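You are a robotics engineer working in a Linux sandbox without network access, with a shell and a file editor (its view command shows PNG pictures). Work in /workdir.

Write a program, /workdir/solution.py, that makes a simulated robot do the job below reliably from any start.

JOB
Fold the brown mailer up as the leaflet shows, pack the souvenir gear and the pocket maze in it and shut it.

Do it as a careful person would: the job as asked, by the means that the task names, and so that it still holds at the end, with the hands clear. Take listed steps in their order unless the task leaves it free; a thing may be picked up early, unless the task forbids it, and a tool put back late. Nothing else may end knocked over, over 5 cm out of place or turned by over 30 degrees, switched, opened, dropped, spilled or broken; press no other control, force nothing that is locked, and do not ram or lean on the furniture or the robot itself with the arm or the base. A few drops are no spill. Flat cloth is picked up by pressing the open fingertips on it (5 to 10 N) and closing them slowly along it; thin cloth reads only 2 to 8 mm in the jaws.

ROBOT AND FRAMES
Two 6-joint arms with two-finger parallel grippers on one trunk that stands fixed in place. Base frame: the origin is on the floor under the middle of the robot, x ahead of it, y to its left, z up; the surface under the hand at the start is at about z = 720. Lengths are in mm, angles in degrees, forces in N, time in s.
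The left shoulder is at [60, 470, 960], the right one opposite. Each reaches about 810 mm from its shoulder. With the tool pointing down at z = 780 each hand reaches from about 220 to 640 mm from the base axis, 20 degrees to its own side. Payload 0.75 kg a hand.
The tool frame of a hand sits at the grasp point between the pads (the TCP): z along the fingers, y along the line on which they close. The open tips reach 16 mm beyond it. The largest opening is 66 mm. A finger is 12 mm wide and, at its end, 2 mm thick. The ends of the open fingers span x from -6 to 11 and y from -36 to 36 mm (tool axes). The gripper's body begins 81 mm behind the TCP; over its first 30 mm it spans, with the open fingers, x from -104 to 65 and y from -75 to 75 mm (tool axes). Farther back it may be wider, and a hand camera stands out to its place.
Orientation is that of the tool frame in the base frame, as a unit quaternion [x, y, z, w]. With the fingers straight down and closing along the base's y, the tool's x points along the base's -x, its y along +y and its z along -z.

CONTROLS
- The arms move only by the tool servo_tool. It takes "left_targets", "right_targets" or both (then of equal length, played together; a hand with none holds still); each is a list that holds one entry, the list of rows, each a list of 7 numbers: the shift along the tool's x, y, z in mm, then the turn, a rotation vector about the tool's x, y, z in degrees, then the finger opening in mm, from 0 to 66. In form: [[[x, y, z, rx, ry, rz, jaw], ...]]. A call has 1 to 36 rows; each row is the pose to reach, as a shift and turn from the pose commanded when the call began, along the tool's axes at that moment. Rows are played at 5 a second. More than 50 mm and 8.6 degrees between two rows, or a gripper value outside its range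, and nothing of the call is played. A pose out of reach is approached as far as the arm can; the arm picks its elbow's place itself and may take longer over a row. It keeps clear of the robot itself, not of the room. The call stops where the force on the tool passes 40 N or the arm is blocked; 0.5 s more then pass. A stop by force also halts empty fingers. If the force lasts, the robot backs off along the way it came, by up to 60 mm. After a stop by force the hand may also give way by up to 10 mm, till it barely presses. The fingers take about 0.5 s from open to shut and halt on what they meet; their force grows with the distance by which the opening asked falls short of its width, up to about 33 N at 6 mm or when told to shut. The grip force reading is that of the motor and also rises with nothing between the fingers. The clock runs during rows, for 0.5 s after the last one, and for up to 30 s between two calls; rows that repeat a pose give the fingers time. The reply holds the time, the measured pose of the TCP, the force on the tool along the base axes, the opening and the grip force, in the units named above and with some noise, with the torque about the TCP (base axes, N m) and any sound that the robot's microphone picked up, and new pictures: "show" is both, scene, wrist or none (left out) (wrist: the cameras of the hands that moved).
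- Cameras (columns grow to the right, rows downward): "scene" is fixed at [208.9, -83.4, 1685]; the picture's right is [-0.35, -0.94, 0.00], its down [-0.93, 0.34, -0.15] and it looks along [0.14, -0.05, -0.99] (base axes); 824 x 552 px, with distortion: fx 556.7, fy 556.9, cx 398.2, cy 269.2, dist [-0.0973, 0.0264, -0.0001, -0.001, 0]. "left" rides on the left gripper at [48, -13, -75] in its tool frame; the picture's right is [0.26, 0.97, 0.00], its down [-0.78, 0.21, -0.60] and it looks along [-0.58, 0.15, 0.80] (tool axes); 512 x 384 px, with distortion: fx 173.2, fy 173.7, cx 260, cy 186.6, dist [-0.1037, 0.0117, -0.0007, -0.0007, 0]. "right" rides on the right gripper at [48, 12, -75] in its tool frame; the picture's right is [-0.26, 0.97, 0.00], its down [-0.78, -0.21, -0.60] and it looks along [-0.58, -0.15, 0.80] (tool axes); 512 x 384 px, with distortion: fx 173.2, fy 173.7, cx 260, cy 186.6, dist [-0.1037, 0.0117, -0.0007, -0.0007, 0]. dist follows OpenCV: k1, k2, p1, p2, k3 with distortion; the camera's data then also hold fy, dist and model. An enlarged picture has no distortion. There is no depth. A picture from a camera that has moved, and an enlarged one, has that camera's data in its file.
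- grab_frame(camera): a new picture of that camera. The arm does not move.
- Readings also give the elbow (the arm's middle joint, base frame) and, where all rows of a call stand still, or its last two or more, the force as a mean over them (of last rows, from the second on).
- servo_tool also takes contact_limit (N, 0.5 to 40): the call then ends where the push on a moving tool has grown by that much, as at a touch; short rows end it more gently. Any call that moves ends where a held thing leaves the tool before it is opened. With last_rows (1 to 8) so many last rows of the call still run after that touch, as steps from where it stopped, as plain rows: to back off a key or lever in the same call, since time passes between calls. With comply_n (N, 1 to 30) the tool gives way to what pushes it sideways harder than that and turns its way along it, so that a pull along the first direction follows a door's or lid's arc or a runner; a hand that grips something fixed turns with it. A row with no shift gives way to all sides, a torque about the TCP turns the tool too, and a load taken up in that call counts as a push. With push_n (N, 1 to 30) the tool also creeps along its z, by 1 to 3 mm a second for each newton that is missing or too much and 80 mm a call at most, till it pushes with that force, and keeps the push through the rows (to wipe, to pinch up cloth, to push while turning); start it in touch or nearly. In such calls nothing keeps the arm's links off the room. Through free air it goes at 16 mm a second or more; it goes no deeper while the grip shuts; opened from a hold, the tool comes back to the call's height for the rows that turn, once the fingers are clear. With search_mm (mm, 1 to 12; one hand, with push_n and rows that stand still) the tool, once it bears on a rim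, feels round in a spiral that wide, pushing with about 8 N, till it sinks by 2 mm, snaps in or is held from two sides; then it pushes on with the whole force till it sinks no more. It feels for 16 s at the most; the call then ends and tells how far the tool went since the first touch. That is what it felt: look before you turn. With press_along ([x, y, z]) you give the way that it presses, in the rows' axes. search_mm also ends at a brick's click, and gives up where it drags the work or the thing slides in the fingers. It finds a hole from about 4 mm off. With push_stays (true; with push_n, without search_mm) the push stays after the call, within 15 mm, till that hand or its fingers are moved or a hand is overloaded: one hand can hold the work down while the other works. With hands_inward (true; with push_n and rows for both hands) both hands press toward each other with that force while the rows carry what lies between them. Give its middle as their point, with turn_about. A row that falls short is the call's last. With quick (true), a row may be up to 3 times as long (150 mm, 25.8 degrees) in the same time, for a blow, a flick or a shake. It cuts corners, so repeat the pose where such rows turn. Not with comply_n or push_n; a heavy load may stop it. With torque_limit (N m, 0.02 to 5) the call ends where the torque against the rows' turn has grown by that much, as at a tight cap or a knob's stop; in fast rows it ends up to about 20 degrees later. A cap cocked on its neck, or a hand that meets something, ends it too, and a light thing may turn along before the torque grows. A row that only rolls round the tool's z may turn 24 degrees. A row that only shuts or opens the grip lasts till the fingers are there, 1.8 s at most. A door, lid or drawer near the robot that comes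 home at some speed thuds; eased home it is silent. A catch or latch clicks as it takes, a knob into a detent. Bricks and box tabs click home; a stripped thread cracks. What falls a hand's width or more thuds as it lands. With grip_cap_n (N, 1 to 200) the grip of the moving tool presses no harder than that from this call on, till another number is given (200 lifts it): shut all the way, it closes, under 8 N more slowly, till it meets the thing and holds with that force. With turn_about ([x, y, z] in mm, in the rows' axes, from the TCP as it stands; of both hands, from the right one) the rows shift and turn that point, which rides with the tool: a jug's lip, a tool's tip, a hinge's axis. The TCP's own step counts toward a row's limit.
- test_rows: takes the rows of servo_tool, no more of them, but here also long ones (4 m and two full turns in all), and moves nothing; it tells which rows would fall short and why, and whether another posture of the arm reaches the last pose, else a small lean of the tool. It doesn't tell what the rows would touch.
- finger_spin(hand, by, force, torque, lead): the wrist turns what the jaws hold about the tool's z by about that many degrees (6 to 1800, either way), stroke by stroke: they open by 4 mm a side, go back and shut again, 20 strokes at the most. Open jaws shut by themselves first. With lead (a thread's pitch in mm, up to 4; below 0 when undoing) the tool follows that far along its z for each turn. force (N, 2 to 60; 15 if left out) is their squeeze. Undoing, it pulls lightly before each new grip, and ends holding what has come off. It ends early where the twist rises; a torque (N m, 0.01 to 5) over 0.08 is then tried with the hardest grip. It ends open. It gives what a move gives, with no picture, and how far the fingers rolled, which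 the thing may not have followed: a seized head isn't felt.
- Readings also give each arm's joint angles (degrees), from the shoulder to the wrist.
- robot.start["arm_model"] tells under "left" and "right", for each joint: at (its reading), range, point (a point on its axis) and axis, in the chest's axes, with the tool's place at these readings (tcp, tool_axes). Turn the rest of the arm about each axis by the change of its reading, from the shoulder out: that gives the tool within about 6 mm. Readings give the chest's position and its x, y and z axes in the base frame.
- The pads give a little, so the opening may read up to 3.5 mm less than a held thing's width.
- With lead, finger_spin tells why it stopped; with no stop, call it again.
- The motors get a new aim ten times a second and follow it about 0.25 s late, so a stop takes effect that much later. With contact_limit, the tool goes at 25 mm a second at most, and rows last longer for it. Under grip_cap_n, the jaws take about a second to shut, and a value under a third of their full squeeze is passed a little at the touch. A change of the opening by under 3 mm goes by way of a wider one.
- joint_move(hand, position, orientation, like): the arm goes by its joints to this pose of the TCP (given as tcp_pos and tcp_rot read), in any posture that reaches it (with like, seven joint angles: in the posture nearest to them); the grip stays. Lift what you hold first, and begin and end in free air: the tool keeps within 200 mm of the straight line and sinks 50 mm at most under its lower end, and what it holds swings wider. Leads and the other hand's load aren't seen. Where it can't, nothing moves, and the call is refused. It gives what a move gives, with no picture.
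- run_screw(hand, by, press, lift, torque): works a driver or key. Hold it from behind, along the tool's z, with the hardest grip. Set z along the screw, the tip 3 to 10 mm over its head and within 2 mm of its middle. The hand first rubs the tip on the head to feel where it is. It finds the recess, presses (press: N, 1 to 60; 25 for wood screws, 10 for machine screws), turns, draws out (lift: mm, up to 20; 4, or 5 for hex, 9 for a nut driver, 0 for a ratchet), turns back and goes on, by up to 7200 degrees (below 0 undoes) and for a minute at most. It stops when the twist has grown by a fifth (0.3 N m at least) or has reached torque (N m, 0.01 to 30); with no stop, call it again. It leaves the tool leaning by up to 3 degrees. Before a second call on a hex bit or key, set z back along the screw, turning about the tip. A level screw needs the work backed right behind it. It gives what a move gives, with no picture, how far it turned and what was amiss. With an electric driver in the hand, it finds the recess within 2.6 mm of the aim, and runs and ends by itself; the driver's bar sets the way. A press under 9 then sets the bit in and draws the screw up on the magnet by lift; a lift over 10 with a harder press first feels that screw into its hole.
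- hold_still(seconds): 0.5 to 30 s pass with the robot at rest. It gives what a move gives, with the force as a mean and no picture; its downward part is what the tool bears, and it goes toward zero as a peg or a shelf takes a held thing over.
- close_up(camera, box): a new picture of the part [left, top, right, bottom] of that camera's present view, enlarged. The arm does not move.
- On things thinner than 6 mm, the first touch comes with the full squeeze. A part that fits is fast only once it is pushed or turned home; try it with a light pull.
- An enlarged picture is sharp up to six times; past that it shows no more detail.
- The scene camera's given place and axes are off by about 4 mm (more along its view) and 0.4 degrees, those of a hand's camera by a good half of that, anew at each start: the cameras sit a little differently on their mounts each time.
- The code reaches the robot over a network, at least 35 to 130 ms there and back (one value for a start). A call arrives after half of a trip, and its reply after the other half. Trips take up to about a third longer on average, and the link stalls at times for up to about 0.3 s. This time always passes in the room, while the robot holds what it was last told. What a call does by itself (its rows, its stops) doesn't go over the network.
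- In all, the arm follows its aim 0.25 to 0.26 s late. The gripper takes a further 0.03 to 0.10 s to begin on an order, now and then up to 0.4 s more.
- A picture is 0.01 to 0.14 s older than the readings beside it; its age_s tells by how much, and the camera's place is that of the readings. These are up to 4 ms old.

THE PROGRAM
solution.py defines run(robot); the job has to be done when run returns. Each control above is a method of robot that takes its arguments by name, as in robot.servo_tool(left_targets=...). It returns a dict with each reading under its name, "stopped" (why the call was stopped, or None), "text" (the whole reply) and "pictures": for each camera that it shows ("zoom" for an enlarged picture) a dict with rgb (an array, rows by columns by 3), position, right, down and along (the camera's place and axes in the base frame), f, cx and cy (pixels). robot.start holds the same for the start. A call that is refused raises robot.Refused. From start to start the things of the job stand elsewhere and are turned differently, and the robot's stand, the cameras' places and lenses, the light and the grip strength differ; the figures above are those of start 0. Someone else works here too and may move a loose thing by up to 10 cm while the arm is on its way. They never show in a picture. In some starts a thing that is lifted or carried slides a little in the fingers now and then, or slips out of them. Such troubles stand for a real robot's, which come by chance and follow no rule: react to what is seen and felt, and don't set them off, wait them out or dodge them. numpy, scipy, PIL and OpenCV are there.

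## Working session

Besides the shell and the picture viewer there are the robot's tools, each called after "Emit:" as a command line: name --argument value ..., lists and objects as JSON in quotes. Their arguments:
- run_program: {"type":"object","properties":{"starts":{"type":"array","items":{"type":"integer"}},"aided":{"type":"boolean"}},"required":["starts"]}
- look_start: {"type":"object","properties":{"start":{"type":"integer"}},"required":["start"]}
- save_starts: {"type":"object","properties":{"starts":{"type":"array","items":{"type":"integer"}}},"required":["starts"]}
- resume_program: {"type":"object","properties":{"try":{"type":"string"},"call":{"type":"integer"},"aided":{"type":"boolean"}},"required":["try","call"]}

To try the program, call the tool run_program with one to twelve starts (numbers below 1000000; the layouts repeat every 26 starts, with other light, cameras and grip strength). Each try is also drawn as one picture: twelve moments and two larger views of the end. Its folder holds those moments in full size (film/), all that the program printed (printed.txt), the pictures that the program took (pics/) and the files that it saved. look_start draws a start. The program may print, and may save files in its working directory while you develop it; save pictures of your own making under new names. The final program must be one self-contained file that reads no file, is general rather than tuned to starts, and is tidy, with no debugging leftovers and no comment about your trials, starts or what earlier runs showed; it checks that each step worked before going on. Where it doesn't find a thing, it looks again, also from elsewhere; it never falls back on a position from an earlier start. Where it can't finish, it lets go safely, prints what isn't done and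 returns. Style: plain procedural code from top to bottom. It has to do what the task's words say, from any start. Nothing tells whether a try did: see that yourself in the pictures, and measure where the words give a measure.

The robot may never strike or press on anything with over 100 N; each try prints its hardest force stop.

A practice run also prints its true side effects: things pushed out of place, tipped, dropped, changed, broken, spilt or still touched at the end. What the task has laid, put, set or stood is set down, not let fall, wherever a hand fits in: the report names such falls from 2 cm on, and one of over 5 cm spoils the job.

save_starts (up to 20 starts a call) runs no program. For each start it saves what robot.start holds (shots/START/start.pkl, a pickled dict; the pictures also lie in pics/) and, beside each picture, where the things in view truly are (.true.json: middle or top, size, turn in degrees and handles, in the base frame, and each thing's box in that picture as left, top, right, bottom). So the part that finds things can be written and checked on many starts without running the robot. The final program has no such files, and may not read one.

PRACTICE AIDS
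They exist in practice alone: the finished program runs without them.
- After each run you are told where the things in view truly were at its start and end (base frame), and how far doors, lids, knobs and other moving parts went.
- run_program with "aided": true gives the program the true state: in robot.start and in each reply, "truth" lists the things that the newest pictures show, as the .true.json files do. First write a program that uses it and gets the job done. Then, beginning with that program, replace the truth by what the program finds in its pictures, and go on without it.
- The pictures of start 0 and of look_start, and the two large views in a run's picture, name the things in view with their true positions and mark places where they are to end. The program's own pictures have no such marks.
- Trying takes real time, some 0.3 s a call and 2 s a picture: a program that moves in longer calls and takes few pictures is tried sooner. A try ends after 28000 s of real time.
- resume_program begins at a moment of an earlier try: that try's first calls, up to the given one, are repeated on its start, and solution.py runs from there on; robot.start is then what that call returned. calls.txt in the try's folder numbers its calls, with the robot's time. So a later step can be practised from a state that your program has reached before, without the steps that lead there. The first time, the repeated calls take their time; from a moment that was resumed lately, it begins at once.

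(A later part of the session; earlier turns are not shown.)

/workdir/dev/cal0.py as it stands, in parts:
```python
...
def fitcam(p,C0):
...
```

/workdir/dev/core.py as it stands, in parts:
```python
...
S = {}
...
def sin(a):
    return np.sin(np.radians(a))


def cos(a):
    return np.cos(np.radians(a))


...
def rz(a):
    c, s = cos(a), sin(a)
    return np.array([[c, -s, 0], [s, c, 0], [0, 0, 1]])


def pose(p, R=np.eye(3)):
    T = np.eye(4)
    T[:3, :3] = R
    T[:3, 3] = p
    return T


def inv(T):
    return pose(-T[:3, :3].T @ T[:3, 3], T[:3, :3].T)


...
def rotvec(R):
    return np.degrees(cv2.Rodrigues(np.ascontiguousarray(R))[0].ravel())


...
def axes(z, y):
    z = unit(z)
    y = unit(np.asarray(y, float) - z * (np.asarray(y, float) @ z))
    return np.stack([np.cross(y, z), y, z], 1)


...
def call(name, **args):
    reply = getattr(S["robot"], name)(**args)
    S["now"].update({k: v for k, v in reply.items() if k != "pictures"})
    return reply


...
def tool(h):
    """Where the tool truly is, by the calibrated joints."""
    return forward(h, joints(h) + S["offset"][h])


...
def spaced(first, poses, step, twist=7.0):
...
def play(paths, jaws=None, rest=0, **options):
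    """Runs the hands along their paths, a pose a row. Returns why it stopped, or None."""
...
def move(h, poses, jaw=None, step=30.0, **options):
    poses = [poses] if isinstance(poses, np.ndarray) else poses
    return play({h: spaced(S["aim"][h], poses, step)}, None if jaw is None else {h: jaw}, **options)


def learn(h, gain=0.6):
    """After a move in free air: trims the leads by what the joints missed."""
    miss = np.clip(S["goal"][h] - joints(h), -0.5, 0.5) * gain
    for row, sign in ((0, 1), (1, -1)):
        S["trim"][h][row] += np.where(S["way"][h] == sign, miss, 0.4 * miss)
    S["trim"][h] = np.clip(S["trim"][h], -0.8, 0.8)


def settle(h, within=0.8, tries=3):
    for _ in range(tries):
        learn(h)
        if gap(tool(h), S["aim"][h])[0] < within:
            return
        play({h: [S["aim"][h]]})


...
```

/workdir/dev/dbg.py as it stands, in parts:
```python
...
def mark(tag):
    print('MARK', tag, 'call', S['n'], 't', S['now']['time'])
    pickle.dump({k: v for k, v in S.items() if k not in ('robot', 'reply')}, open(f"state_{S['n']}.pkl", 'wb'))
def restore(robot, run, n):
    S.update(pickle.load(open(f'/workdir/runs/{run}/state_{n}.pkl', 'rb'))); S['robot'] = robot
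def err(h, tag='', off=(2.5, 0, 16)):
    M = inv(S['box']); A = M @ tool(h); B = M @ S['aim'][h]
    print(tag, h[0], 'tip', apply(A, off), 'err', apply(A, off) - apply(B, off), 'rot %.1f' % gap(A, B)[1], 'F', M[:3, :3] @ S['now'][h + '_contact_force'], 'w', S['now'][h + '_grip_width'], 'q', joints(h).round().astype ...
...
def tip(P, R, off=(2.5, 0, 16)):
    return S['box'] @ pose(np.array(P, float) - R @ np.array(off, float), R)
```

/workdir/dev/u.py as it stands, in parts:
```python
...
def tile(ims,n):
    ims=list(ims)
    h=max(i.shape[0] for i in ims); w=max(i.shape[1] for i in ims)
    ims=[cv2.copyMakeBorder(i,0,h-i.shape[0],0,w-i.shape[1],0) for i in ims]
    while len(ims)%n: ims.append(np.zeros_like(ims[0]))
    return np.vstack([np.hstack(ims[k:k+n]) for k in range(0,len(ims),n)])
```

Emit:
resume_program --try "008_start8" --call 23 --aided true

```text
start 8: the program ran to its end; ended at 75 s after 15 calls; force stops 0; side effects: mailer is still touched; picture: runs/009_start8/film.png
truly, at the start (base frame, mm): brown mailer middle [320.0, 51.0, 721.0], turned -80.0 degrees; souvenir gear middle [447.0, -124.0, 728.0], turned 79.0 degrees; brown mailer inside top [324.0, 51.0, 723.0], turned -80.0 degrees; pocket maze middle [601.0, -73.0, 728.0], turned 18.0 degrees; brown mailer right inner wall middle [351.0, -130.0, 721.0], turned to 0.0 degrees (shut 90.0, open 0.0); brown mailer right wall top middle [345.0, -98.0, 721.0], turned to 0.0 degrees (shut 90.0, open 0.0); brown mailer right outer wall middle [340.0, -66.0, 721.0], turned to -0.0 degrees (shut 90.0, open 0.0); brown mailer right back ear middle [418.0, -42.0, 721.0], turned to 0.0 degrees (shut 90.0, open 0.0); brown mailer right front ear middle [259.0,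 -69.0, 721.0], turned to -0.0 degrees (shut 90.0, open 0.0); brown mailer right lid wing middle [497.0, -19.0, 721.0], turned to 0.0 degrees (shut 90.0, open 0.0); brown mailer left outer wall middle [301.0, 167.0, 721.0], turned to -0.0 degrees (shut 90.0, open 0.0); brown mailer back wall middle [401.0, 64.0, 721.0], turned to -0.0 degrees (shut 90.0, open 0.0); brown mailer left back ear middle [382.0, 171.0, 721.0], turned to 0.0 degrees (shut 90.0, open 0.0); brown mailer left wall top middle [295.0, 200.0, 721.0], turned to 0.0 degrees (shut 90.0, open 0.0); brown mailer front wall middle [240.0, 37.0, 721.0], turned to -0.0 degrees (shut 90.0, open 0.0); brown mailer left front ear middle [223.0, 144.0, 721.0], turned to -0.0 degrees (shut 90.0, open 0.0)
truly, at the end (base frame, mm): brown mailer middle [324.0, 52.0, 721.0], turned -80.0 degrees; souvenir gear middle [447.0, -124.0, 728.0], turned 79.0 degrees; brown mailer inside top [327.0, 53.0, 723.0], turned -80.0 degrees; pocket maze middle [601.0, -73.0, 728.0], turned 18.0 degrees; brown mailer left inner wall middle [293.0, 232.0, 722.0], turned to 0.6 degrees (shut 90.0, open 0.0); brown mailer left wall top middle [298.0, 201.0, 722.0], turned to 0.5 degrees (shut 90.0, open 0.0); brown mailer right outer wall middle [343.0, -64.0, 722.0], turned to 0.0 degrees (shut 90.0, open 0.0); brown mailer left outer wall middle [304.0, 168.0, 722.0], turned to 0.1 degrees (shut 90.0, open 0.0); brown mailer back wall middle [405.0, 66.0, 721.0], turned to 0.0 degrees (shut 90.0, open 0.0); brown mailer right back ear middle [421.0, -41.0, 722.0], turned to 0.0 degrees (shut 90.0, open 0.0); brown mailer front wall middle [243.0, 38.0, 722.0], turned to 0.0 degrees (shut 90.0, open 0.0); brown mailer right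 wall top middle [349.0, -97.0, 722.0], turned to -0.0 degrees (shut 90.0, open 0.0); brown mailer right front ear middle [262.0, -68.0, 722.0], turned to 0.0 degrees (shut 90.0, open 0.0); brown mailer left back ear middle [385.0, 172.0, 722.0], turned to 0.0 degrees (shut 90.0, open 0.0); brown mailer left front ear middle [226.0, 145.0, 722.0], turned to 0.0 degrees (shut 90.0, open 0.0); brown mailer right inner wall middle [354.0, -129.0, 722.0], turned to -0.0 degrees (shut 90.0, open 0.0)
truly, parts that move: brown mailer right inner wall turns from 90 (shut) to 0 (open) degrees: 0 at the start, 0 to 0 on the way, -0 at the end; brown mailer right wall top turns from 90 (shut) to 0 (open) degrees: 0 at the start, 0 to 0 on the way, -0 at the end; brown mailer right outer wall turns from 90 (shut) to 0 (open) degrees: -0 at the start, -0 to -0 on the way, 0 at the end; brown mailer right back ear turns from 90 (shut) to 0 (open) degrees: 0 at the start, 0 to 0 on the way, 0 at the end; brown mailer right front ear turns from 90 (shut) to 0 (open) degrees: -0 at the start, -0 to -0 on the way, 0 at the end; brown mailer right lid wing turns from 90 (shut) to 0 (open) degrees: 0 at the start, 0 to 0 on the way, 0 at the end; brown mailer left outer wall turns from 90 (shut) to 0 (open) degrees: -0 at the start, -0 to 3.4 on the way, 0.1 at the end; brown mailer back wall turns from 90 (shut) to 0 (open) degrees: -0 at the start, -0 to -0 on the way, 0 at the end
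 l tip [-215.9   -0.6    0.8] err [ 0.1 -0.6 -0.2] rot 0.2 F [-4.3 -2.9  4.4] w 66.0 q [ 41  24 130  17  21  34]
(-212, 1) l tip [-212.7   -0.6    0.6] err [-0.7 -0.6 -0.4] rot 0.1 F [-5.  -4.4  2.7] w 66.0 q [ 42  25 130  16  21  35]
 TRUTH [322.0, 53.0, 721.0] -81.0 0 {}
(-209, 1) l tip [-210.8   -1.4    1.1] err [-1.8 -1.4  0.1] rot 0.4 F [-5.9 -4.   3.9] w 66.0 q [ 42  25 129  15  22  36]
 TRUTH [322.0, 53.0, 721.0] -81.0 0 {}
(-208, 3) l tip [-210.1   -1.5    2. ] err [-2.1 -1.5 -1. ] rot 0.4 F [-3.4  0.2 -6.5] w 66.0 q [ 42  25 129  15  22  36]
 TRUTH [323.0, 53.0, 721.0] -80.0 0 {'low': 0.7}
(-207, 6) l tip [-209.6   -1.5    4.3] err [-2.6 -1.5 -1.7] rot 0.4 F [-4.5 -0.4 -6.5] w 66.0 q [ 42  24 129  15  22  37]
 TRUTH [323.0, 52.0, 721.0] -80.0 0 {'low': 1.6}
(-206, 10) l tip [-209.4   -1.8    7.8] err [-3.4 -1.8 -2.2] rot 0.6 F [-5.3 -1.4 -6.2] w 66.0 q [ 42  24 129  14  23  37]
 TRUTH [323.0, 52.0, 721.0] -80.0 0 {'liw': 1.1, 'lwt': 1.3, 'low': 2.3}
(-203, 20) l tip [-207.7   -1.1   17.8] err [-4.7 -1.1 -2.2] rot 0.7 F [-6.1  0.2 -6.3] w 66.0 q [ 43  22 128  12  25  40]
 TRUTH [323.0, 52.0, 721.0] -80.0 0 {'liw': 2.2, 'lwt': 2.2, 'low': 0.9}
(-197, 30) l tip [-197.2   -0.2   30.2] err [-0.2 -0.2  0.2] rot 0.2 F [-1.8 -0.3 -6.3] w 66.0 q [ 44  20 127  11  27  42]
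 TRUTH [324.0, 52.0, 721.0] -80.0 0 {'liw': 0.6}
MARK lifted call 38 t 75.2
```

```bash
cd /workdir/dev; cat > show.py <<'EOF'
import sys
from u import *
run=glob.glob('/workdir/runs/'+sys.argv[1]+'*')[0]
pat=sys.argv[2].split(','); n=int(sys.argv[3]); sc=float(sys.argv[4]); sl=eval('np.s_['+(sys.argv[5] if len(sys.argv)>5 else ':')+']'); crop=eval('np.s_['+(sys.argv[6] if len(sys.argv)>6 else ':,:')+']')
f=sorted(x for p in pat for x in glob.glob(f'{run}/pics/*{p}*.png') if '000_' not in x) if pat!=['film'] else sorted(glob.glob(run+'/film/*.png'))
f=np.array(f)[sl]
ims=[]
for x in f:
    im=cv2.imread(x)[crop]; im=cv2.resize(im,None,fx=sc,fy=sc,interpolation=cv2.INTER_AREA if sc<1 else cv2.INTER_CUBIC); cv2.putText(im,os.path.basename(x)[:-4],(3,14),0,.5,(0,0,255),1); ims.append(im)
cv2.imwrite('/workdir/pics/a.png',tile(ims,n)); print(len(ims))
EOF
python3 show.py 009 left 4 2 : 60:240,200:400
```

```text
7
```

View /workdir/pics/a.png

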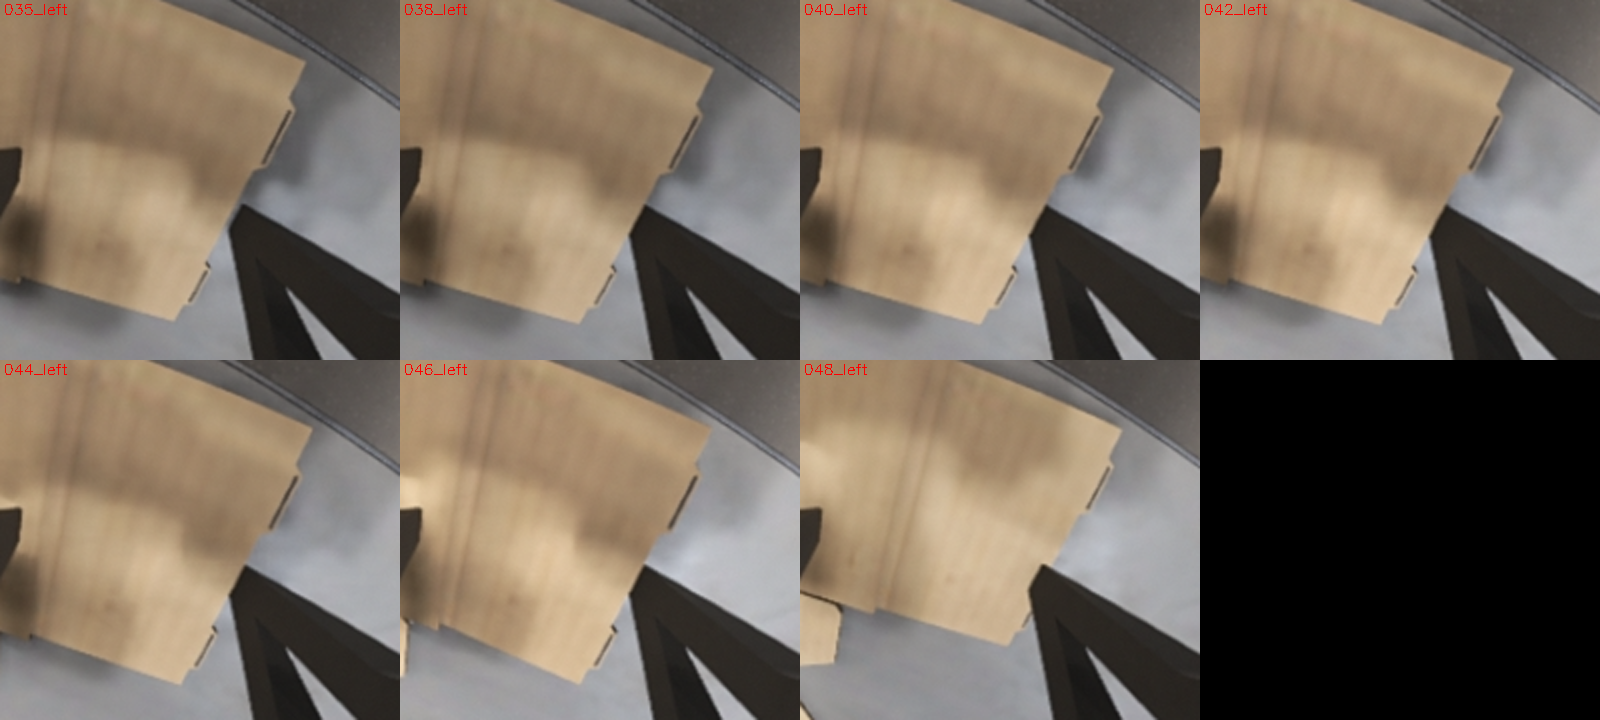

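```bash
cd /workdir; cat >> dev/dbg.py <<'EOF'
def truth(tag='', cams=('scene','left','right')):
    d = {}
    for cam in cams:
        r = call('grab_frame', camera=cam)
        d.update({t['name'].replace('brown mailer ', ''): t for t in r['truth']})
    m = d.get('brown mailer', {})
    print(tag, 'TRUTH', m.get('centre'), m.get('yaw'), m.get('tilt'), {''.join(w[0] for w in k.split()): v['now'] for k, v in d.items() if 'now' in v and abs(v['now']) > 0.5})
    return d
def tr(tag=''):
    d = {t['name'].replace('brown mailer ', ''): t for t in S['reply'].get('truth', [])}
    m = d.get('brown mailer', {})
    print(tag, 'T', m.get('centre'), m.get('yaw'), m.get('tilt'), {''.join(w[0] for w in k.split()): v['now'] for k, v in d.items() if 'now' in v and abs(v['now']) > 0.5})
EOF
cat > dev/e6.py <<'EOF'
def run(robot):
    restore(robot,'008_start8',23)
    S['box']=S['box']@pose([-2.4,3.5,0])
    RR=axes([-sin(45),0,-cos(45)],[-1,0,0])
    move('right',[tip([40,0,20],RR),tip([-76,0,20],RR),tip([-76,0,7],RR)],step=15); settle('right')
    move('right',tip([-76,0,2],RR),step=2); err('right')
    mark('held')
    RL=axes([sin(10),0,-cos(10)],[-1,0,0]); o=(2.5,33,16)
    for top in (15,25,35,45):
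        move('left',[tip([-222,0,10],RL,o),tip([-216,0,3],RL,o)],step=8); settle('left')
        arc=[tip([-88-np.sqrt(118**2-w*w),0,w],RL,o) for w in np.arange(5,top+1,5)]
        play({'left':spaced(S['aim']['left'],[tip([-216,0,.9],RL,o),tip([-207,0,.9],RL,o)],2)+arc},show='wrist'); err('left',top,o); tr()
        move('left',[tip([-225,0,top],RL,o)],step=10,show='wrist'); tr()
    mark('lifted')
EOF
cat dev/core.py dev/cal0.py dev/dbg.py dev/e6.py > solution.py
```

```text
(no output)
```

Emit:
resume_program --try "008_start8" --call 23 --aided true

```text
start 8: the program ran to its end; ended at 100 s after 24 calls; force stops 0; side effects: mailer is still touched; picture: runs/010_start8/film.png
truly, at the start (base frame, mm): brown mailer middle [320.0, 51.0, 721.0], turned -80.0 degrees; souvenir gear middle [447.0, -124.0, 728.0], turned 79.0 degrees; brown mailer inside top [324.0, 51.0, 723.0], turned -80.0 degrees; pocket maze middle [601.0, -73.0, 728.0], turned 18.0 degrees; brown mailer right inner wall middle [351.0, -130.0, 721.0], turned to 0.0 degrees (shut 90.0, open 0.0); brown mailer right wall top middle [345.0, -98.0, 721.0], turned to 0.0 degrees (shut 90.0, open 0.0); brown mailer right outer wall middle [340.0, -66.0, 721.0], turned to -0.0 degrees (shut 90.0, open 0.0); brown mailer right back ear middle [418.0, -42.0, 721.0], turned to 0.0 degrees (shut 90.0, open 0.0); brown mailer right front ear middle [259.0, -69.0, 721.0], turned to -0.0 degrees (shut 90.0, open 0.0); brown mailer right lid wing middle [497.0, -19.0, 721.0], turned to 0.0 degrees (shut 90.0, open 0.0); brown mailer left outer wall middle [301.0, 167.0, 721.0], turned to -0.0 degrees (shut 90.0, open 0.0); brown mailer back wall middle [401.0, 64.0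, 721.0], turned to -0.0 degrees (shut 90.0, open 0.0); brown mailer left back ear middle [382.0, 171.0, 721.0], turned to 0.0 degrees (shut 90.0, open 0.0); brown mailer left wall top middle [295.0, 200.0, 721.0], turned to 0.0 degrees (shut 90.0, open 0.0); brown mailer front wall middle [240.0, 37.0, 721.0], turned to -0.0 degrees (shut 90.0, open 0.0); brown mailer left front ear middle [223.0, 144.0, 721.0], turned to -0.0 degrees (shut 90.0, open 0.0)
truly, at the end (base frame, mm): brown mailer middle [323.0, 48.0, 721.0], turned -80.0 degrees; souvenir gear middle [447.0, -124.0, 728.0], turned 79.0 degrees; brown mailer inside top [327.0, 49.0, 723.0], turned -80.0 degrees; pocket maze middle [601.0, -73.0, 728.0], turned 18.0 degrees; brown mailer left outer wall middle [303.0, 165.0, 722.0], turned to 0.1 degrees (shut 90.0, open 0.0); brown mailer left inner wall middle [291.0, 229.0, 722.0], turned to -0.0 degrees (shut 90.0, open 0.0); brown mailer left wall top middle [297.0, 197.0, 722.0], turned to -0.0 degrees (shut 90.0, open 0.0); brown mailer left back ear middle [384.0, 169.0, 722.0], turned to 0.0 degrees (shut 90.0, open 0.0); brown mailer left front ear middle [225.0, 141.0, 721.0], turned to 0.0 degrees (shut 90.0, open 0.0); brown mailer back wall middle [404.0, 63.0, 721.0], turned to 0.0 degrees (shut 90.0, open 0.0); brown mailer front wall middle [242.0, 34.0, 721.0], turned to 0.0 degrees (shut 90.0, open 0.0); brown mailer left lid wing middle [466.0, 174.0, 721.0], turned to 0.0 degrees (shut 90.0, open 0.0); brown mailer lid middle [483.0, 76.0, 722.0], turned to -0.0 degrees (shut 90.0, open 0.0); brown mailer right outer wall middle [343.0, -68.0, 722.0], turned to 0.0 degrees (shut 90.0, open 0.0); brown mailer right back ear middle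 [421.0, -44.0, 722.0], turned to 0.0 degrees (shut 90.0, open 0.0); brown mailer right front ear middle [262.0, -72.0, 722.0], turned to 0.0 degrees (shut 90.0, open 0.0)
truly, parts that move: brown mailer right inner wall turns from 90 (shut) to 0 (open) degrees: 0 at the start, 0 to 0 on the way, -0 at the end; brown mailer right wall top turns from 90 (shut) to 0 (open) degrees: 0 at the start, 0 to 0 on the way, -0 at the end; brown mailer right outer wall turns from 90 (shut) to 0 (open) degrees: -0 at the start, -0 to -0 on the way, 0 at the end; brown mailer right back ear turns from 90 (shut) to 0 (open) degrees: 0 at the start, 0 to 0 on the way, 0 at the end; brown mailer right front ear turns from 90 (shut) to 0 (open) degrees: -0 at the start, -0 to -0 on the way, 0 at the end; brown mailer right lid wing turns from 90 (shut) to 0 (open) degrees: 0 at the start, 0 to 0 on the way, 0 at the end; brown mailer left outer wall turns from 90 (shut) to 0 (open) degrees: -0 at the start, -0 to 0.1 on the way, 0.1 at the end; brown mailer back wall turns from 90 (shut) to 0 (open) degrees: -0 at the start, -0 to -0 on the way, 0 at the end
 r tip [-76.4   0.8   3.1] err [-0.4  0.8  1.1] rot 0.3 F [ 8.4 -8.4  6.1] w 0.0 q [58 59 68 65 31 -2]
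MARK held call 28 t 68.7
15 l tip [-204.6   -0.1   15.1] err [ 0.5 -0.1  0.1] rot 0.1 F [-1.4 -0.2 -6.1] w 66.0 q [ 43  22 128  13  24  39]
 T [323.0, 48.0, 722.0] -80.0 0 {}
 T [323.0, 48.0, 722.0] -80.0 0 {}
25 l tip [-203.1    0.5   24.6] err [ 0.2  0.5 -0.4] rot 0.2 F [-2.3 -1.2 -6.3] w 66.0 q [ 43  21 128  12  26  40]
 T [323.0, 48.0, 722.0] -80.0 0 {}
 T [323.0, 48.0, 722.0] -80.0 0 {}
35 l tip [-200.3    0.7   34.4] err [ 0.4  0.7 -0.6] rot 0.3 F [-2.6 -0.6 -6.3] w 66.0 q [ 43  19 128  11  28  41]
 T [323.0, 48.0, 721.0] -80.0 0 {}
 T [323.0, 48.0, 721.0] -80.0 0 {}
45 l tip [-196.     0.1   44.3] err [ 1.1  0.1 -0.7] rot 0.4 F [-1.3 -0.3 -6.3] w 66.0 q [ 44  18 127  10  30  43]
 T [323.0, 48.0, 721.0] -80.0 0 {}
 T [323.0, 48.0, 721.0] -80.0 0 {}
MARK lifted call 47 t 100.1
```

```bash
cd /workdir; sed -i "s/tip(\[-76,0,2\],RR)/tip([-76,0,-0.5],RR)/" dev/e6.py; cat dev/core.py dev/cal0.py dev/dbg.py dev/e6.py > solution.py
```

```text
(no output)
```

Emit:
resume_program --try "008_start8" --call 23 --aided true

```text
start 8: the program ran to its end; ended at 101 s after 24 calls; force stops 0; side effects: mailer is still touched; picture: runs/011_start8/film.png
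truly, at the start (base frame, mm): brown mailer middle [320.0, 51.0, 721.0], turned -80.0 degrees; souvenir gear middle [447.0, -124.0, 728.0], turned 79.0 degrees; brown mailer inside top [324.0, 51.0, 723.0], turned -80.0 degrees; pocket maze middle [601.0, -73.0, 728.0], turned 18.0 degrees; brown mailer right inner wall middle [351.0, -130.0, 721.0], turned to 0.0 degrees (shut 90.0, open 0.0); brown mailer right wall top middle [345.0, -98.0, 721.0], turned to 0.0 degrees (shut 90.0, open 0.0); brown mailer right outer wall middle [340.0, -66.0, 721.0], turned to -0.0 degrees (shut 90.0, open 0.0); brown mailer right back ear middle [418.0, -42.0, 721.0], turned to 0.0 degrees (shut 90.0, open 0.0); brown mailer right front ear middle [259.0, -69.0, 721.0], turned to -0.0 degrees (shut 90.0, open 0.0); brown mailer right lid wing middle [497.0, -19.0, 721.0], turned to 0.0 degrees (shut 90.0, open 0.0); brown mailer left outer wall middle [301.0, 167.0, 721.0], turned to -0.0 degrees (shut 90.0, open 0.0); brown mailer back wall middle [401.0, 64.0, 721.0], turned to -0.0 degrees (shut 90.0, open 0.0); brown mailer left back ear middle [382.0, 171.0, 721.0], turned to 0.0 degrees (shut 90.0, open 0.0); brown mailer left wall top middle [295.0, 200.0, 721.0], turned to 0.0 degrees (shut 90.0, open 0.0); brown mailer front wall middle [240.0, 37.0, 721.0], turned to -0.0 degrees (shut 90.0, open 0.0); brown mailer left front ear middle [223.0, 144.0, 721.0], turned to -0.0 degrees (shut 90.0, open 0.0)
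truly, at the end (base frame, mm): brown mailer middle [324.0, 50.0, 721.0], turned -81.0 degrees; souvenir gear middle [447.0, -124.0, 728.0], turned 79.0 degrees; brown mailer inside top [328.0, 50.0, 723.0], turned -81.0 degrees; pocket maze middle [601.0, -73.0, 728.0], turned 18.0 degrees; brown mailer left outer wall middle [305.0, 166.0, 721.0], turned to 0.0 degrees (shut 90.0, open 0.0); brown mailer left inner wall middle [295.0, 230.0, 723.0], turned to 1.0 degrees (shut 90.0, open 0.0); brown mailer left wall top middle [300.0, 199.0, 722.0], turned to 0.8 degrees (shut 90.0, open 0.0); brown mailer left back ear middle [386.0, 169.0, 721.0], turned to 0.0 degrees (shut 90.0, open 0.0); brown mailer left front ear middle [227.0, 143.0, 722.0], turned to 0.0 degrees (shut 90.0, open 0.0); brown mailer back wall middle [405.0, 63.0, 721.0], turned to 0.0 degrees (shut 90.0, open 0.0); brown mailer front wall middle [244.0, 36.0, 722.0], turned to 0.0 degrees (shut 90.0, open 0.0); brown mailer left lid wing middle [469.0, 173.0, 721.0], turned to 0.0 degrees (shut 90.0, open 0.0); brown mailer lid middle [485.0, 76.0, 722.0], turned to -0.0 degrees (shut 90.0, open 0.0); brown mailer right outer wall middle [343.0, -67.0, 722.0], turned to 0.0 degrees (shut 90.0, open 0.0); brown mailer right back ear middle [421.0, -44.0, 722.0], turned to 0.0 degrees (shut 90.0, open 0.0); brown mailer right front ear middle [262.0, -70.0, 722.0], turned to -0.0 degrees (shut 90.0, open 0.0)
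truly, parts that move: brown mailer right inner wall turns from 90 (shut) to 0 (open) degrees: 0 at the start, 0 to 0 on the way, -0 at the end; brown mailer right wall top turns from 90 (shut) to 0 (open) degrees: 0 at the start, 0 to 0 on the way, -0 at the end; brown mailer right outer wall turns from 90 (shut) to 0 (open) degrees: -0 at the start, -0 to -0 on the way, 0 at the end; brown mailer right back ear turns from 90 (shut) to 0 (open) degrees: 0 at the start, 0 to 0 on the way, 0 at the end; brown mailer right front ear turns from 90 (shut) to 0 (open) degrees: -0 at the start, -0 to -0 on the way, -0 at the end; brown mailer right lid wing turns from 90 (shut) to 0 (open) degrees: 0 at the start, 0 to 0 on the way, 0 at the end; brown mailer left outer wall turns from 90 (shut) to 0 (open) degrees: -0 at the start, -0 to 7.6 on the way, 0 at the end; brown mailer back wall turns from 90 (shut) to 0 (open) degrees: -0 at the start, -0 to -0 on the way, 0 at the end
 r tip [-77.4   0.3   2.2] err [-1.4  0.3  2.7] rot 0.4 F [ 8.8 -8.2  8. ] w 0.0 q [58 60 68 66 32 -2]
MARK held call 27 t 68.2
15 l tip [-206.3    0.3   14.3] err [-1.3  0.3 -0.7] rot 0.1 F [-1.5 -0.1 -6.9] w 66.0 q [ 42  23 128  13  24  38]
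 T [324.0, 50.0, 721.0] -81.0 0 {'liw': 1.2, 'lwt': 1.1}
 T [324.0, 50.0, 721.0] -81.0 0 {'liw': 1.1, 'lwt': 1.0}
25 l tip [-205.5   -0.2   23.2] err [-2.1 -0.2 -1.8] rot 0.4 F [-2.7 -0.8 -6. ] w 66.0 q [ 43  21 128  12  26  40]
 T [324.0, 51.0, 721.0] -81.0 0 {'liw': 3.9, 'lwt': 4.5, 'low': 7.6}
 T [324.0, 51.0, 721.0] -81.0 0 {'liw': 0.6}
35 l tip [-201.7    0.3   34.7] err [-1.   0.3 -0.3] rot 0.3 F [-1.4 -0.4 -6.1] w 66.0 q [ 43  19 128  11  28  41]
 T [324.0, 50.0, 721.0] -81.0 0 {'liw': 0.7}
 T [324.0, 50.0, 721.0] -81.0 0 {'liw': 0.7}
45 l tip [-196.9    0.2   45.2] err [0.2 0.2 0.2] rot 0.2 F [-1.4 -1.3 -6.2] w 66.0 q [ 43  18 127  10  30  43]
 T [324.0, 50.0, 721.0] -81.0 0 {'liw': 1.0, 'lwt': 0.8}
 T [324.0, 50.0, 721.0] -81.0 0 {'liw': 1.0, 'lwt': 0.8}
MARK lifted call 47 t 100.6
```

```bash
cd /workdir; cat >> dev/cal0.py <<'EOF'
def relocate(h):
    p=call('grab_frame',camera=h)['pictures'][h]; W=tool(h)@S['mount'][h]
    C,g,n,H=fitcam(p,inv(S['box'])@W); B=W@inv(C); D=inv(S['box'])@B
    print('reloc',g,n,D[:3,3],rotvec(D[:3,:3]))
    S['box']=pose([B[0,3],B[1,3],720],rz(np.degrees(np.arctan2(B[1,0],B[0,0]))))
EOF
cat > dev/e6.py <<'EOF'
def run(robot):
    restore(robot,'011_start8',27)
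    RL=axes([sin(10),0,-cos(10)],[-1,0,0]); o=(2.5,33,16)
    for top,pre in ((30,6),(50,6),(70,6)):
        move('left',[tip([-222,0,40],RL,o)],step=8); relocate('left') if top==30 else 0
        move('left',[tip([-222,0,10],RL,o),tip([-216,0,3],RL,o)],step=8); settle('left')
        arc=[tip([-88-np.sqrt((122.6-pre)**2-w*w),0,w],RL,o) for w in np.arange(5,top+1,5)]
        play({'left':spaced(S['aim']['left'],[tip([-214,0,.9],RL,o),tip([-210.6+pre,0,.9],RL,o)],2)+arc},show='wrist'); err('left',top,o); tr()
        move('left',[tip([-225,0,top],RL,o)],step=10,show='wrist'); tr()
    mark('lifted')
EOF
cat dev/core.py dev/cal0.py dev/dbg.py dev/e6.py > solution.py
```

```text
(no output)
```

Emit:
resume_program --try "011_start8" --call 27 --aided true

```text
start 8: the program ran to its end; ended at 96 s after 14 calls; force stops 0; side effects: mailer is still touched; picture: runs/012_start8/film.png
truly, at the start (base frame, mm): brown mailer middle [320.0, 51.0, 721.0], turned -80.0 degrees; souvenir gear middle [447.0, -124.0, 728.0], turned 79.0 degrees; brown mailer inside top [324.0, 51.0, 723.0], turned -80.0 degrees; pocket maze middle [601.0, -73.0, 728.0], turned 18.0 degrees; brown mailer right inner wall middle [351.0, -130.0, 721.0], turned to 0.0 degrees (shut 90.0, open 0.0); brown mailer right wall top middle [345.0, -98.0, 721.0], turned to 0.0 degrees (shut 90.0, open 0.0); brown mailer right outer wall middle [340.0, -66.0, 721.0], turned to -0.0 degrees (shut 90.0, open 0.0); brown mailer right back ear middle [418.0, -42.0, 721.0], turned to 0.0 degrees (shut 90.0, open 0.0); brown mailer right front ear middle [259.0, -69.0, 721.0], turned to -0.0 degrees (shut 90.0, open 0.0); brown mailer right lid wing middle [497.0, -19.0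, 721.0], turned to 0.0 degrees (shut 90.0, open 0.0); brown mailer left outer wall middle [301.0, 167.0, 721.0], turned to -0.0 degrees (shut 90.0, open 0.0); brown mailer back wall middle [401.0, 64.0, 721.0], turned to -0.0 degrees (shut 90.0, open 0.0); brown mailer left back ear middle [382.0, 171.0, 721.0], turned to 0.0 degrees (shut 90.0, open 0.0); brown mailer left wall top middle [295.0, 200.0, 721.0], turned to 0.0 degrees (shut 90.0, open 0.0); brown mailer front wall middle [240.0, 37.0, 721.0], turned to -0.0 degrees (shut 90.0, open 0.0); brown mailer left front ear middle [223.0, 144.0, 721.0], turned to -0.0 degrees (shut 90.0, open 0.0)
truly, at the end (base frame, mm): brown mailer middle [325.0, 48.0, 721.0], turned -81.0 degrees; souvenir gear middle [447.0, -124.0, 728.0], turned 79.0 degrees; brown mailer inside top [328.0, 48.0, 723.0], turned -81.0 degrees; pocket maze middle [601.0, -73.0, 728.0], turned 18.0 degrees; brown mailer left outer wall middle [306.0, 164.0, 721.0], turned to 0.0 degrees (shut 90.0, open 0.0); brown mailer left wall top middle [301.0, 197.0, 722.0], turned to 0.9 degrees (shut 90.0, open 0.0); brown mailer left back ear middle [387.0, 167.0, 722.0], turned to 0.0 degrees (shut 90.0, open 0.0); brown mailer left front ear middle [228.0, 142.0, 722.0], turned to 0.0 degrees (shut 90.0, open 0.0); brown mailer left inner wall middle [296.0, 229.0, 723.0], turned to 1.1 degrees (shut 90.0, open 0.0); brown mailer back wall middle [406.0, 61.0, 721.0], turned to 0.0 degrees (shut 90.0, open 0.0); brown mailer front wall middle [244.0, 35.0, 722.0], turned to 0.0 degrees (shut 90.0, open 0.0); brown mailer left lid wing middle [470.0, 170.0, 722.0], turned to 0.0 degrees (shut 90.0, open 0.0); brown mailer lid middle [485.0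, 73.0, 722.0], turned to -0.0 degrees (shut 90.0, open 0.0); brown mailer right outer wall middle [343.0, -69.0, 722.0], turned to 0.0 degrees (shut 90.0, open 0.0); brown mailer right back ear middle [421.0, -46.0, 722.0], turned to 0.0 degrees (shut 90.0, open 0.0); brown mailer right front ear middle [262.0, -71.0, 722.0], turned to 0.0 degrees (shut 90.0, open 0.0)
truly, parts that move: brown mailer right inner wall turns from 90 (shut) to 0 (open) degrees: 0 at the start, 0 to 0 on the way, -0 at the end; brown mailer right wall top turns from 90 (shut) to 0 (open) degrees: 0 at the start, 0 to 0 on the way, -0 at the end; brown mailer right outer wall turns from 90 (shut) to 0 (open) degrees: -0 at the start, -0 to -0 on the way, 0 at the end; brown mailer right back ear turns from 90 (shut) to 0 (open) degrees: 0 at the start, 0 to 0 on the way, 0 at the end; brown mailer right front ear turns from 90 (shut) to 0 (open) degrees: -0 at the start, -0 to -0 on the way, 0 at the end; brown mailer right lid wing turns from 90 (shut) to 0 (open) degrees: 0 at the start, 0 to 0 on the way, 0 at the end; brown mailer left outer wall turns from 90 (shut) to 0 (open) degrees: -0 at the start, -0 to -0 on the way, 0 at the end; brown mailer back wall turns from 90 (shut) to 0 (open) degrees: -0 at the start, -0 to -0 on the way, 0 at the end
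reloc 109 112 [-1.2 -1.8  1.1] [-0.  -0.5 -0.6]
30 l tip [-199.7    0.9   31.4] err [0.9 0.9 1.4] rot 0.1 F [-0.5 -0.9 -6.8] w 66.0 q [ 43  20 127  11  27  40]
 T [324.0, 50.0, 721.0] -81.0 0 {'liw': 0.9, 'lwt': 0.7}
 T [324.0, 50.0, 721.0] -81.0 0 {'liw': 0.9, 'lwt': 0.7}
50 l tip [-193.4    0.3   50.3] err [-0.1  0.3  0.3] rot 0.3 F [-2.2 -0.8 -6.6] w 66.0 q [ 44  17 126  10  31  43]
 T [325.0, 48.0, 721.0] -81.0 0 {'liw': 1.1, 'lwt': 0.9}
 T [325.0, 48.0, 721.0] -81.0 0 {'liw': 1.1, 'lwt': 0.9}
70 l tip [-182.1    0.9   71.3] err [-0.9  0.9  1.3] rot 0.1 F [-1.3  0.5 -6.3] w 66.0 q [ 45  15 123   8  36  46]
 T [325.0, 48.0, 721.0] -81.0 0 {'lwt': 0.9, 'liw': 1.1}
 T [325.0, 48.0, 721.0] -81.0 0 {'lwt': 0.9, 'liw': 1.1}
MARK lifted call 41 t 95.7
```

```bash
cd /workdir; cat > dev/e6.py <<'EOF'
def run(robot):
    restore(robot,'008_start8',16)
    h='left'
    def P(a,w,jaw,u=-149.5):
        return tip([u,0,w],axes([-sin(a),0,-cos(a)],[-1,0,0]),(2.5,-jaw/2,16))
    move(h,P(-1.6,40,66),jaw=66); learn(h); relocate(h)
    move(h,P(-1.6,8,66,-148),step=10); settle(h); err(h,'',(2.5,-33,16))
    move(h,P(-1.6,0.5,66,-148),step=2); err(h,'',(2.5,-33,16)); err(h,'',(2.5,33,16))
    move(h,P(-1.6,0.5,66,-148),jaw=56,rest=2,show='wrist'); err(h,'',(2.5,-30,16)); print(S['now']['left_grip_force'])
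    for a in (10,20,30,45):
        play({h:spaced(S['aim'][h],[P(b,0.5,60,-148) for b in np.arange(a-9,a+1,3)],5,3)},show='wrist'); err(h,a,(2.5,-30,16)); tr()
    mark('lifted')
    move(h,S['aim'][h],jaw=66,rest=2,show='wrist'); tr()
    move(h,[P(45,60,66,-175)],step=5,show='wrist'); tr()
    call('hold_still',seconds=5); truth()
EOF
cat dev/core.py dev/cal0.py dev/dbg.py dev/e6.py > solution.py
```

```text
(no output)
```

Emit:
resume_program --try "008_start8" --call 16 --aided true

```text
start 8: the program ran to its end; ended at 74 s after 15 calls; force stops 0; side effects: none; picture: runs/013_start8/film.png
truly, at the start (base frame, mm): brown mailer middle [320.0, 51.0, 721.0], turned -80.0 degrees; souvenir gear middle [447.0, -124.0, 728.0], turned 79.0 degrees; brown mailer inside top [324.0, 51.0, 723.0], turned -80.0 degrees; pocket maze middle [601.0, -73.0, 728.0], turned 18.0 degrees; brown mailer right inner wall middle [351.0, -130.0, 721.0], turned to 0.0 degrees (shut 90.0, open 0.0); brown mailer right wall top middle [345.0, -98.0, 721.0], turned to 0.0 degrees (shut 90.0, open 0.0); brown mailer right outer wall middle [340.0, -66.0, 721.0], turned to -0.0 degrees (shut 90.0, open 0.0); brown mailer right back ear middle [418.0, -42.0, 721.0], turned to 0.0 degrees (shut 90.0, open 0.0); brown mailer right front ear middle [259.0, -69.0, 721.0], turned to -0.0 degrees (shut 90.0, open 0.0); brown mailer right lid wing middle [497.0, -19.0, 721.0], turned to 0.0 degrees (shut 90.0, open 0.0); brown mailer left outer wall middle [301.0, 167.0, 721.0], turned to -0.0 degrees (shut 90.0, open 0.0); brown mailer back wall middle [401.0, 64.0, 721.0], turned to -0.0 degrees (shut 90.0, open 0.0); brown mailer left back ear middle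 [382.0, 171.0, 721.0], turned to 0.0 degrees (shut 90.0, open 0.0); brown mailer left wall top middle [295.0, 200.0, 721.0], turned to 0.0 degrees (shut 90.0, open 0.0); brown mailer front wall middle [240.0, 37.0, 721.0], turned to -0.0 degrees (shut 90.0, open 0.0); brown mailer left front ear middle [223.0, 144.0, 721.0], turned to -0.0 degrees (shut 90.0, open 0.0)
truly, at the end (base frame, mm): brown mailer middle [322.0, 48.0, 722.0], turned -80.0 degrees; souvenir gear middle [447.0, -124.0, 728.0], turned 79.0 degrees; pocket maze middle [601.0, -73.0, 728.0], turned 18.0 degrees; brown mailer left inner wall middle [290.0, 228.0, 726.0], turned to 8.7 degrees (shut 90.0, open 0.0); brown mailer left wall top middle [296.0, 196.0, 721.0], turned to -0.0 degrees (shut 90.0, open 0.0); brown mailer left outer wall middle [302.0, 164.0, 722.0], turned to -0.0 degrees (shut 90.0, open 0.0); brown mailer left back ear middle [383.0, 168.0, 722.0], turned to 0.0 degrees (shut 90.0, open 0.0); brown mailer left front ear middle [224.0, 140.0, 722.0], turned to 0.0 degrees (shut 90.0, open 0.0); brown mailer left lid wing middle [465.0, 173.0, 722.0], turned to -0.0 degrees (shut 90.0, open 0.0); brown mailer back wall middle [403.0, 62.0, 722.0], turned to 0.0 degrees (shut 90.0, open 0.0); brown mailer front wall middle [242.0, 33.0, 722.0], turned to 0.0 degrees (shut 90.0, open 0.0); brown mailer lid middle [482.0, 76.0, 722.0], turned to -0.0 degrees (shut 90.0, open 0.0); brown mailer right inner wall middle [354.0, -133.0, 722.0], turned to 0.0 degrees (shut 90.0, open 0.0); brown mailer right wall top middle [348.0, -101.0, 722.0], turned to 0.0 degrees (shut 90.0, open 0.0); brown mailer right front ear middle [262.0, -73.0, 722.0], turned to 0.0 degrees (shut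 90.0, open 0.0); brown mailer tuck flap middle [558.0, 89.0, 722.0], turned to 0.0 degrees (shut 90.0, open 0.0)
truly, parts that move: brown mailer right inner wall turns from 90 (shut) to 0 (open) degrees: 0 at the start, 0 to 0 on the way, 0 at the end; brown mailer right wall top turns from 90 (shut) to 0 (open) degrees: 0 at the start, 0 to 0 on the way, 0 at the end; brown mailer right outer wall turns from 90 (shut) to 0 (open) degrees: -0 at the start, -0 to -0 on the way, 0 at the end; brown mailer right back ear turns from 90 (shut) to 0 (open) degrees: 0 at the start, 0 to 0 on the way, 0 at the end; brown mailer right front ear turns from 90 (shut) to 0 (open) degrees: -0 at the start, -0 to -0 on the way, 0 at the end; brown mailer right lid wing turns from 90 (shut) to 0 (open) degrees: 0 at the start, 0 to 0 on the way, 0 at the end; brown mailer left outer wall turns from 90 (shut) to 0 (open) degrees: -0 at the start, -0.3 to -0 on the way, -0 at the end; brown mailer back wall turns from 90 (shut) to 0 (open) degrees: -0 at the start, -0 to -0 on the way, 0 at the end
reloc 96 99 [-0.6  0.1  0.2] [-0.  -0.3 -0. ]
 l tip [-147.5    0.1    8.3] err [0.5 0.1 0.3] rot 0.2 F [-2.7 -2.3  3.3] w 66.0 q [ 46  26 124  -2  30  55]
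 l tip [-146.1    1.7    3. ] err [1.9 1.7 2.5] rot 0.5 F [-3.8 -2.7  7.7] w 65.7 q [ 46  27 124  -1  29  55]
 l tip [-212.     1.7    0.6] err [1.9 1.7 1.9] rot 0.5 F [-3.8 -2.7  7.7] w 65.7 q [ 46  27 124  -1  29  55]
 l tip [-149.2    2.     3. ] err [1.8 2.  2.5] rot 0.6 F [-0.8  1.3  8.8] w 58.4 q [ 46  27 124  -1  29  55]
7.5
10 l tip [-148.2    1.6    3.3] err [-0.2  1.6  2.8] rot 0.6 F [-7.6 -2.   7.8] w 56.9 q [ 50  31 115 -11  45  67]
 T [322.0, 48.0, 721.0] -80.0 0 {'liw': 8.7, 'lwt': 4.2}
20 l tip [-147.8    1.6    3.4] err [0.2 1.6 2.9] rot 0.6 F [-8.2 -3.1  8.8] w 57.0 q [ 53  35 107 -15  58  72]
 T [322.0, 48.0, 721.0] -80.0 0 {'liw': 14.4, 'lwt': 8.6}
30 l tip [-147.7    1.2    3.4] err [0.3 1.2 2.9] rot 0.6 F [-8.9 -2.9  8. ] w 56.5 q [ 55  40  98 -17  71  74]
 T [322.0, 47.0, 721.0] -80.0 0 {'liw': 21.1, 'lwt': 11.9}
45 l tip [-147.8    0.9    2.4] err [0.2 0.9 1.9] rot 0.7 F [-8.1 -3.2  6.3] w 55.6 q [ 58  50  84 -20  90  76]
 T [322.0, 48.0, 721.0] -80.0 0 {'liw': 8.7}
MARK lifted call 25 t 63.0
 T [322.0, 47.0, 722.0] -80.0 0 {'liw': 8.7}
 T [322.0, 48.0, 722.0] -80.0 0 {'liw': 8.7}
 TRUTH [322.0, 48.0, 722.0] -80.0 0 {'liw': 8.7}
```

```bash
cd /workdir; cat > dev/e6.py <<'EOF'
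def run(robot):
    restore(robot,'013_start8',25)
    h='left'
    def P(a,w,jaw,u=-149.5):
        return tip([u,0,w],axes([-sin(a),0,-cos(a)],[-1,0,0]),(2.5,-jaw/2,16))
    move(h,[P(45,60,66,-175)],jaw=66,step=5)
    RL=axes([sin(50),0,-cos(50)],[-1,0,0]); o=(2.5,33,16)
    move(h,tip([-225,0,40],RL,o)); relocate(h)
    RR=axes([-sin(50),0,-cos(50)],[0,1,0])
    RR=axes([-sin(48),0,-cos(48)],[-1,0,0])
    move('right',[tip([-60,0,80],RR),tip([-70,0,20],RR),tip([-70,0,7],RR)],jaw=0); settle('right')
    move('right',tip([-70,0,-0.5],RR),step=2); err('right')
    move(h,[tip([-218,0,2],RL,o),tip([-195,0,2],RL,o)],step=5,show='wrist'); err(h,'',o); tr()
    mark('under')
    def A(a,r): return tip([-88-r*cos(a),0,1+r*sin(a)],axes([sin(50),0,-cos(50)],[-1,0,0]),(2.5,0,16))
    move(h,[tip([-195,0,20],RL,o)],step=5)
    move(h,[A(10,100)],jaw=10,step=5); 
    a0=10
    for a in (30,50,70,90,110):
        r=max(45,100-(a-10)*1.0)
        move(h,[A(b,max(45,100-(b-10)*1.0)) for b in range(a0,a+1,5)],step=6,show='wrist'); truth(a,('scene','right')); err(h)
        a0=max(10,a-45)
        move(h,[A(b,r) for b in range(a,a0-1,-5)],step=6,show='wrist'); truth('  back',('scene','right'))
    mark('end')
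EOF
cat dev/core.py dev/cal0.py dev/dbg.py dev/e6.py > solution.py
```

```text
(no output)
```

Emit:
resume_program --try "013_start8" --call 25 --aided true

```text
start 8: the program ran to its end; ended at 130 s after 41 calls; force stops 1, the hardest at 40 N; side effects: none; picture: runs/014_start8/film.png
truly, at the start (base frame, mm): brown mailer middle [320.0, 51.0, 721.0], turned -80.0 degrees; souvenir gear middle [447.0, -124.0, 728.0], turned 79.0 degrees; brown mailer inside top [324.0, 51.0, 723.0], turned -80.0 degrees; pocket maze middle [601.0, -73.0, 728.0], turned 18.0 degrees; brown mailer right inner wall middle [351.0, -130.0, 721.0], turned to 0.0 degrees (shut 90.0, open 0.0); brown mailer right wall top middle [345.0, -98.0, 721.0], turned to 0.0 degrees (shut 90.0, open 0.0); brown mailer right outer wall middle [340.0, -66.0, 721.0], turned to -0.0 degrees (shut 90.0, open 0.0); brown mailer right back ear middle [418.0, -42.0, 721.0], turned to 0.0 degrees (shut 90.0, open 0.0); brown mailer right front ear middle [259.0, -69.0, 721.0], turned to -0.0 degrees (shut 90.0, open 0.0); brown mailer right lid wing middle [497.0, -19.0, 721.0], turned to 0.0 degrees (shut 90.0, open 0.0); brown mailer left outer wall middle [301.0, 167.0, 721.0], turned to -0.0 degrees (shut 90.0, open 0.0); brown mailer back wall middle [401.0, 64.0, 721.0], turned to -0.0 degrees (shut 90.0, open 0.0); brown mailer left back ear middle [382.0, 171.0, 721.0], turned to 0.0 degrees (shut 90.0, open 0.0); brown mailer left wall top middle [295.0, 200.0, 721.0], turned to 0.0 degrees (shut 90.0, open 0.0); brown mailer front wall middle [240.0, 37.0, 721.0], turned to -0.0 degrees (shut 90.0, open 0.0); brown mailer left front ear middle [223.0,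 144.0, 721.0], turned to -0.0 degrees (shut 90.0, open 0.0)
truly, at the end (base frame, mm): brown mailer middle [325.0, 38.0, 722.0], turned -80.0 degrees; souvenir gear middle [447.0, -124.0, 728.0], turned 79.0 degrees; brown mailer inside top [329.0, 39.0, 723.0], turned -80.0 degrees; pocket maze middle [601.0, -73.0, 728.0], turned 18.0 degrees; brown mailer left outer wall middle [304.0, 154.0, 722.0], turned to 0.7 degrees (shut 90.0, open 0.0); brown mailer left wall top middle [298.0, 186.0, 722.0], turned to 1.2 degrees (shut 90.0, open 0.0); brown mailer left inner wall middle [293.0, 217.0, 729.0], turned to 10.6 degrees (shut 90.0, open 0.0); brown mailer left back ear middle [385.0, 159.0, 722.0], turned to 0.0 degrees (shut 90.0, open 0.0); brown mailer left front ear middle [227.0, 130.0, 722.0], turned to 0.0 degrees (shut 90.0, open 0.0); brown mailer back wall middle [406.0, 53.0, 721.0], turned to 0.0 degrees (shut 90.0, open 0.0); brown mailer front wall middle [245.0, 23.0, 722.0], turned to 0.0 degrees (shut 90.0, open 0.0); brown mailer left lid wing middle [468.0, 164.0, 722.0], turned to 0.0 degrees (shut 90.0, open 0.0); brown mailer lid middle [485.0, 67.0, 722.0], turned to 0.0 degrees (shut 90.0, open 0.0); brown mailer right outer wall middle [346.0, -78.0, 722.0], turned to -0.0 degrees (shut 90.0, open 0.0); brown mailer right back ear middle [424.0, -54.0, 722.0], turned to 0.0 degrees (shut 90.0, open 0.0); brown mailer right front ear middle [265.0, -83.0, 722.0], turned to 0.0 degrees (shut 90.0, open 0.0)
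truly, parts that move: brown mailer right inner wall turns from 90 (shut) to 0 (open) degrees: 0 at the start, 0 to 0 on the way, 0 at the end; brown mailer right wall top turns from 90 (shut) to 0 (open) degrees: 0 at the start, 0 to 0 on the way, 0 at the end; brown mailer right outer wall turns from 90 (shut) to 0 (open) degrees: -0 at the start, -0 to -0 on the way, -0 at the end; brown mailer right back ear turns from 90 (shut) to 0 (open) degrees: 0 at the start, 0 to 0 on the way, 0 at the end; brown mailer right front ear turns from 90 (shut) to 0 (open) degrees: -0 at the start, -0 to -0 on the way, 0 at the end; brown mailer right lid wing turns from 90 (shut) to 0 (open) degrees: 0 at the start, 0 to 0 on the way, 0 at the end; brown mailer left outer wall turns from 90 (shut) to 0 (open) degrees: -0 at the start, -0.3 to 0.7 on the way, 0.7 at the end; brown mailer back wall turns from 90 (shut) to 0 (open) degrees: -0 at the start, -0.1 to -0 on the way, 0 at the end
reloc 239 257 [ 4.4  2.6 -0.7] [0.2 0.  0.4]
 r tip [-70.2   1.7   2.6] err [-0.2  1.7  3.1] rot 0.5 F [ 7.1 -7.9  6.7] w 0.0 q [ 56  58  73  77  32 -15]
stopped: stopped in row 12 (left hand): the force on the tool passed its limit at 40 N (the readings are from after the stop); the commanded pose is now the measured one
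 l tip [-216.6   -0.8    1.3] err [0. 0. 0.] rot 0.0 F [-3.5 -0.9  7.1] w 65.2 q [ 20  31 146 113  50 -83]
 T [322.0, 47.0, 721.0] -80.0 0 {'liw': 7.9}
MARK under call 34 t 82.4
30 TRUTH [325.0, 38.0, 722.0] -80.0 0 {'liw': 10.6, 'low': 0.7, 'lwt': 1.2}
 l tip [-157.1    1.1   44. ] err [0.2 1.1 3. ] rot 0.6 F [-2.6 -2.3 -6.7] w 9.7 q [ 27  28 143 116  47 -77]
  back TRUTH [325.0, 38.0, 722.0] -80.0 0 {'liw': 10.6, 'lwt': 1.2, 'low': 0.7}
50 TRUTH [325.0, 38.0, 722.0] -80.0 0 {'low': 0.7, 'lwt': 1.2, 'liw': 10.6}
 l tip [-127.2    0.3   49.8] err [-0.6  0.3  2.8] rot 0.6 F [-3.9 -3.3  4.7] w 9.7 q [ 33  27 140 118  44 -73]
  back TRUTH [325.0, 38.0, 722.0] -80.0 0 {'liw': 10.6, 'lwt': 1.2, 'low': 0.7}
70 TRUTH [325.0, 38.0, 722.0] -80.0 0 {'low': 0.7, 'lwt': 1.2, 'liw': 10.6}
 l tip [-103.1    1.    47.7] err [0.3 1.  4.4] rot 0.4 F [-2.3 -0.5 -6.6] w 9.7 q [ 36  29 136 120  42 -71]
  back TRUTH [325.0, 38.0, 722.0] -80.0 0 {'lwt': 1.2, 'liw': 10.6, 'low': 0.7}
90 TRUTH [325.0, 38.0, 722.0] -80.0 0 {'low': 0.7, 'lwt': 1.2, 'liw': 10.6}
 l tip [-89.1   0.5  48.9] err [-1.1  0.5  2.9] rot 0.6 F [-4.4 -2.2  4.2] w 9.7 q [ 38  29 134 121  40 -70]
  back TRUTH [325.0, 38.0, 722.0] -80.0 0 {'lwt': 1.2, 'low': 0.7, 'liw': 10.6}
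110 TRUTH [325.0, 38.0, 722.0] -80.0 0 {'low': 0.7, 'lwt': 1.2, 'liw': 10.6}
 l tip [-72.6   0.1  46.8] err [0.  0.1 3.5] rot 0.6 F [-4.4 -3.   3.8] w 9.7 q [ 40  30 131 122  39 -68]
  back TRUTH [325.0, 38.0, 722.0] -80.0 0 {'low': 0.7, 'lwt': 1.2, 'liw': 10.6}
MARK end call 66 t 129.5
```

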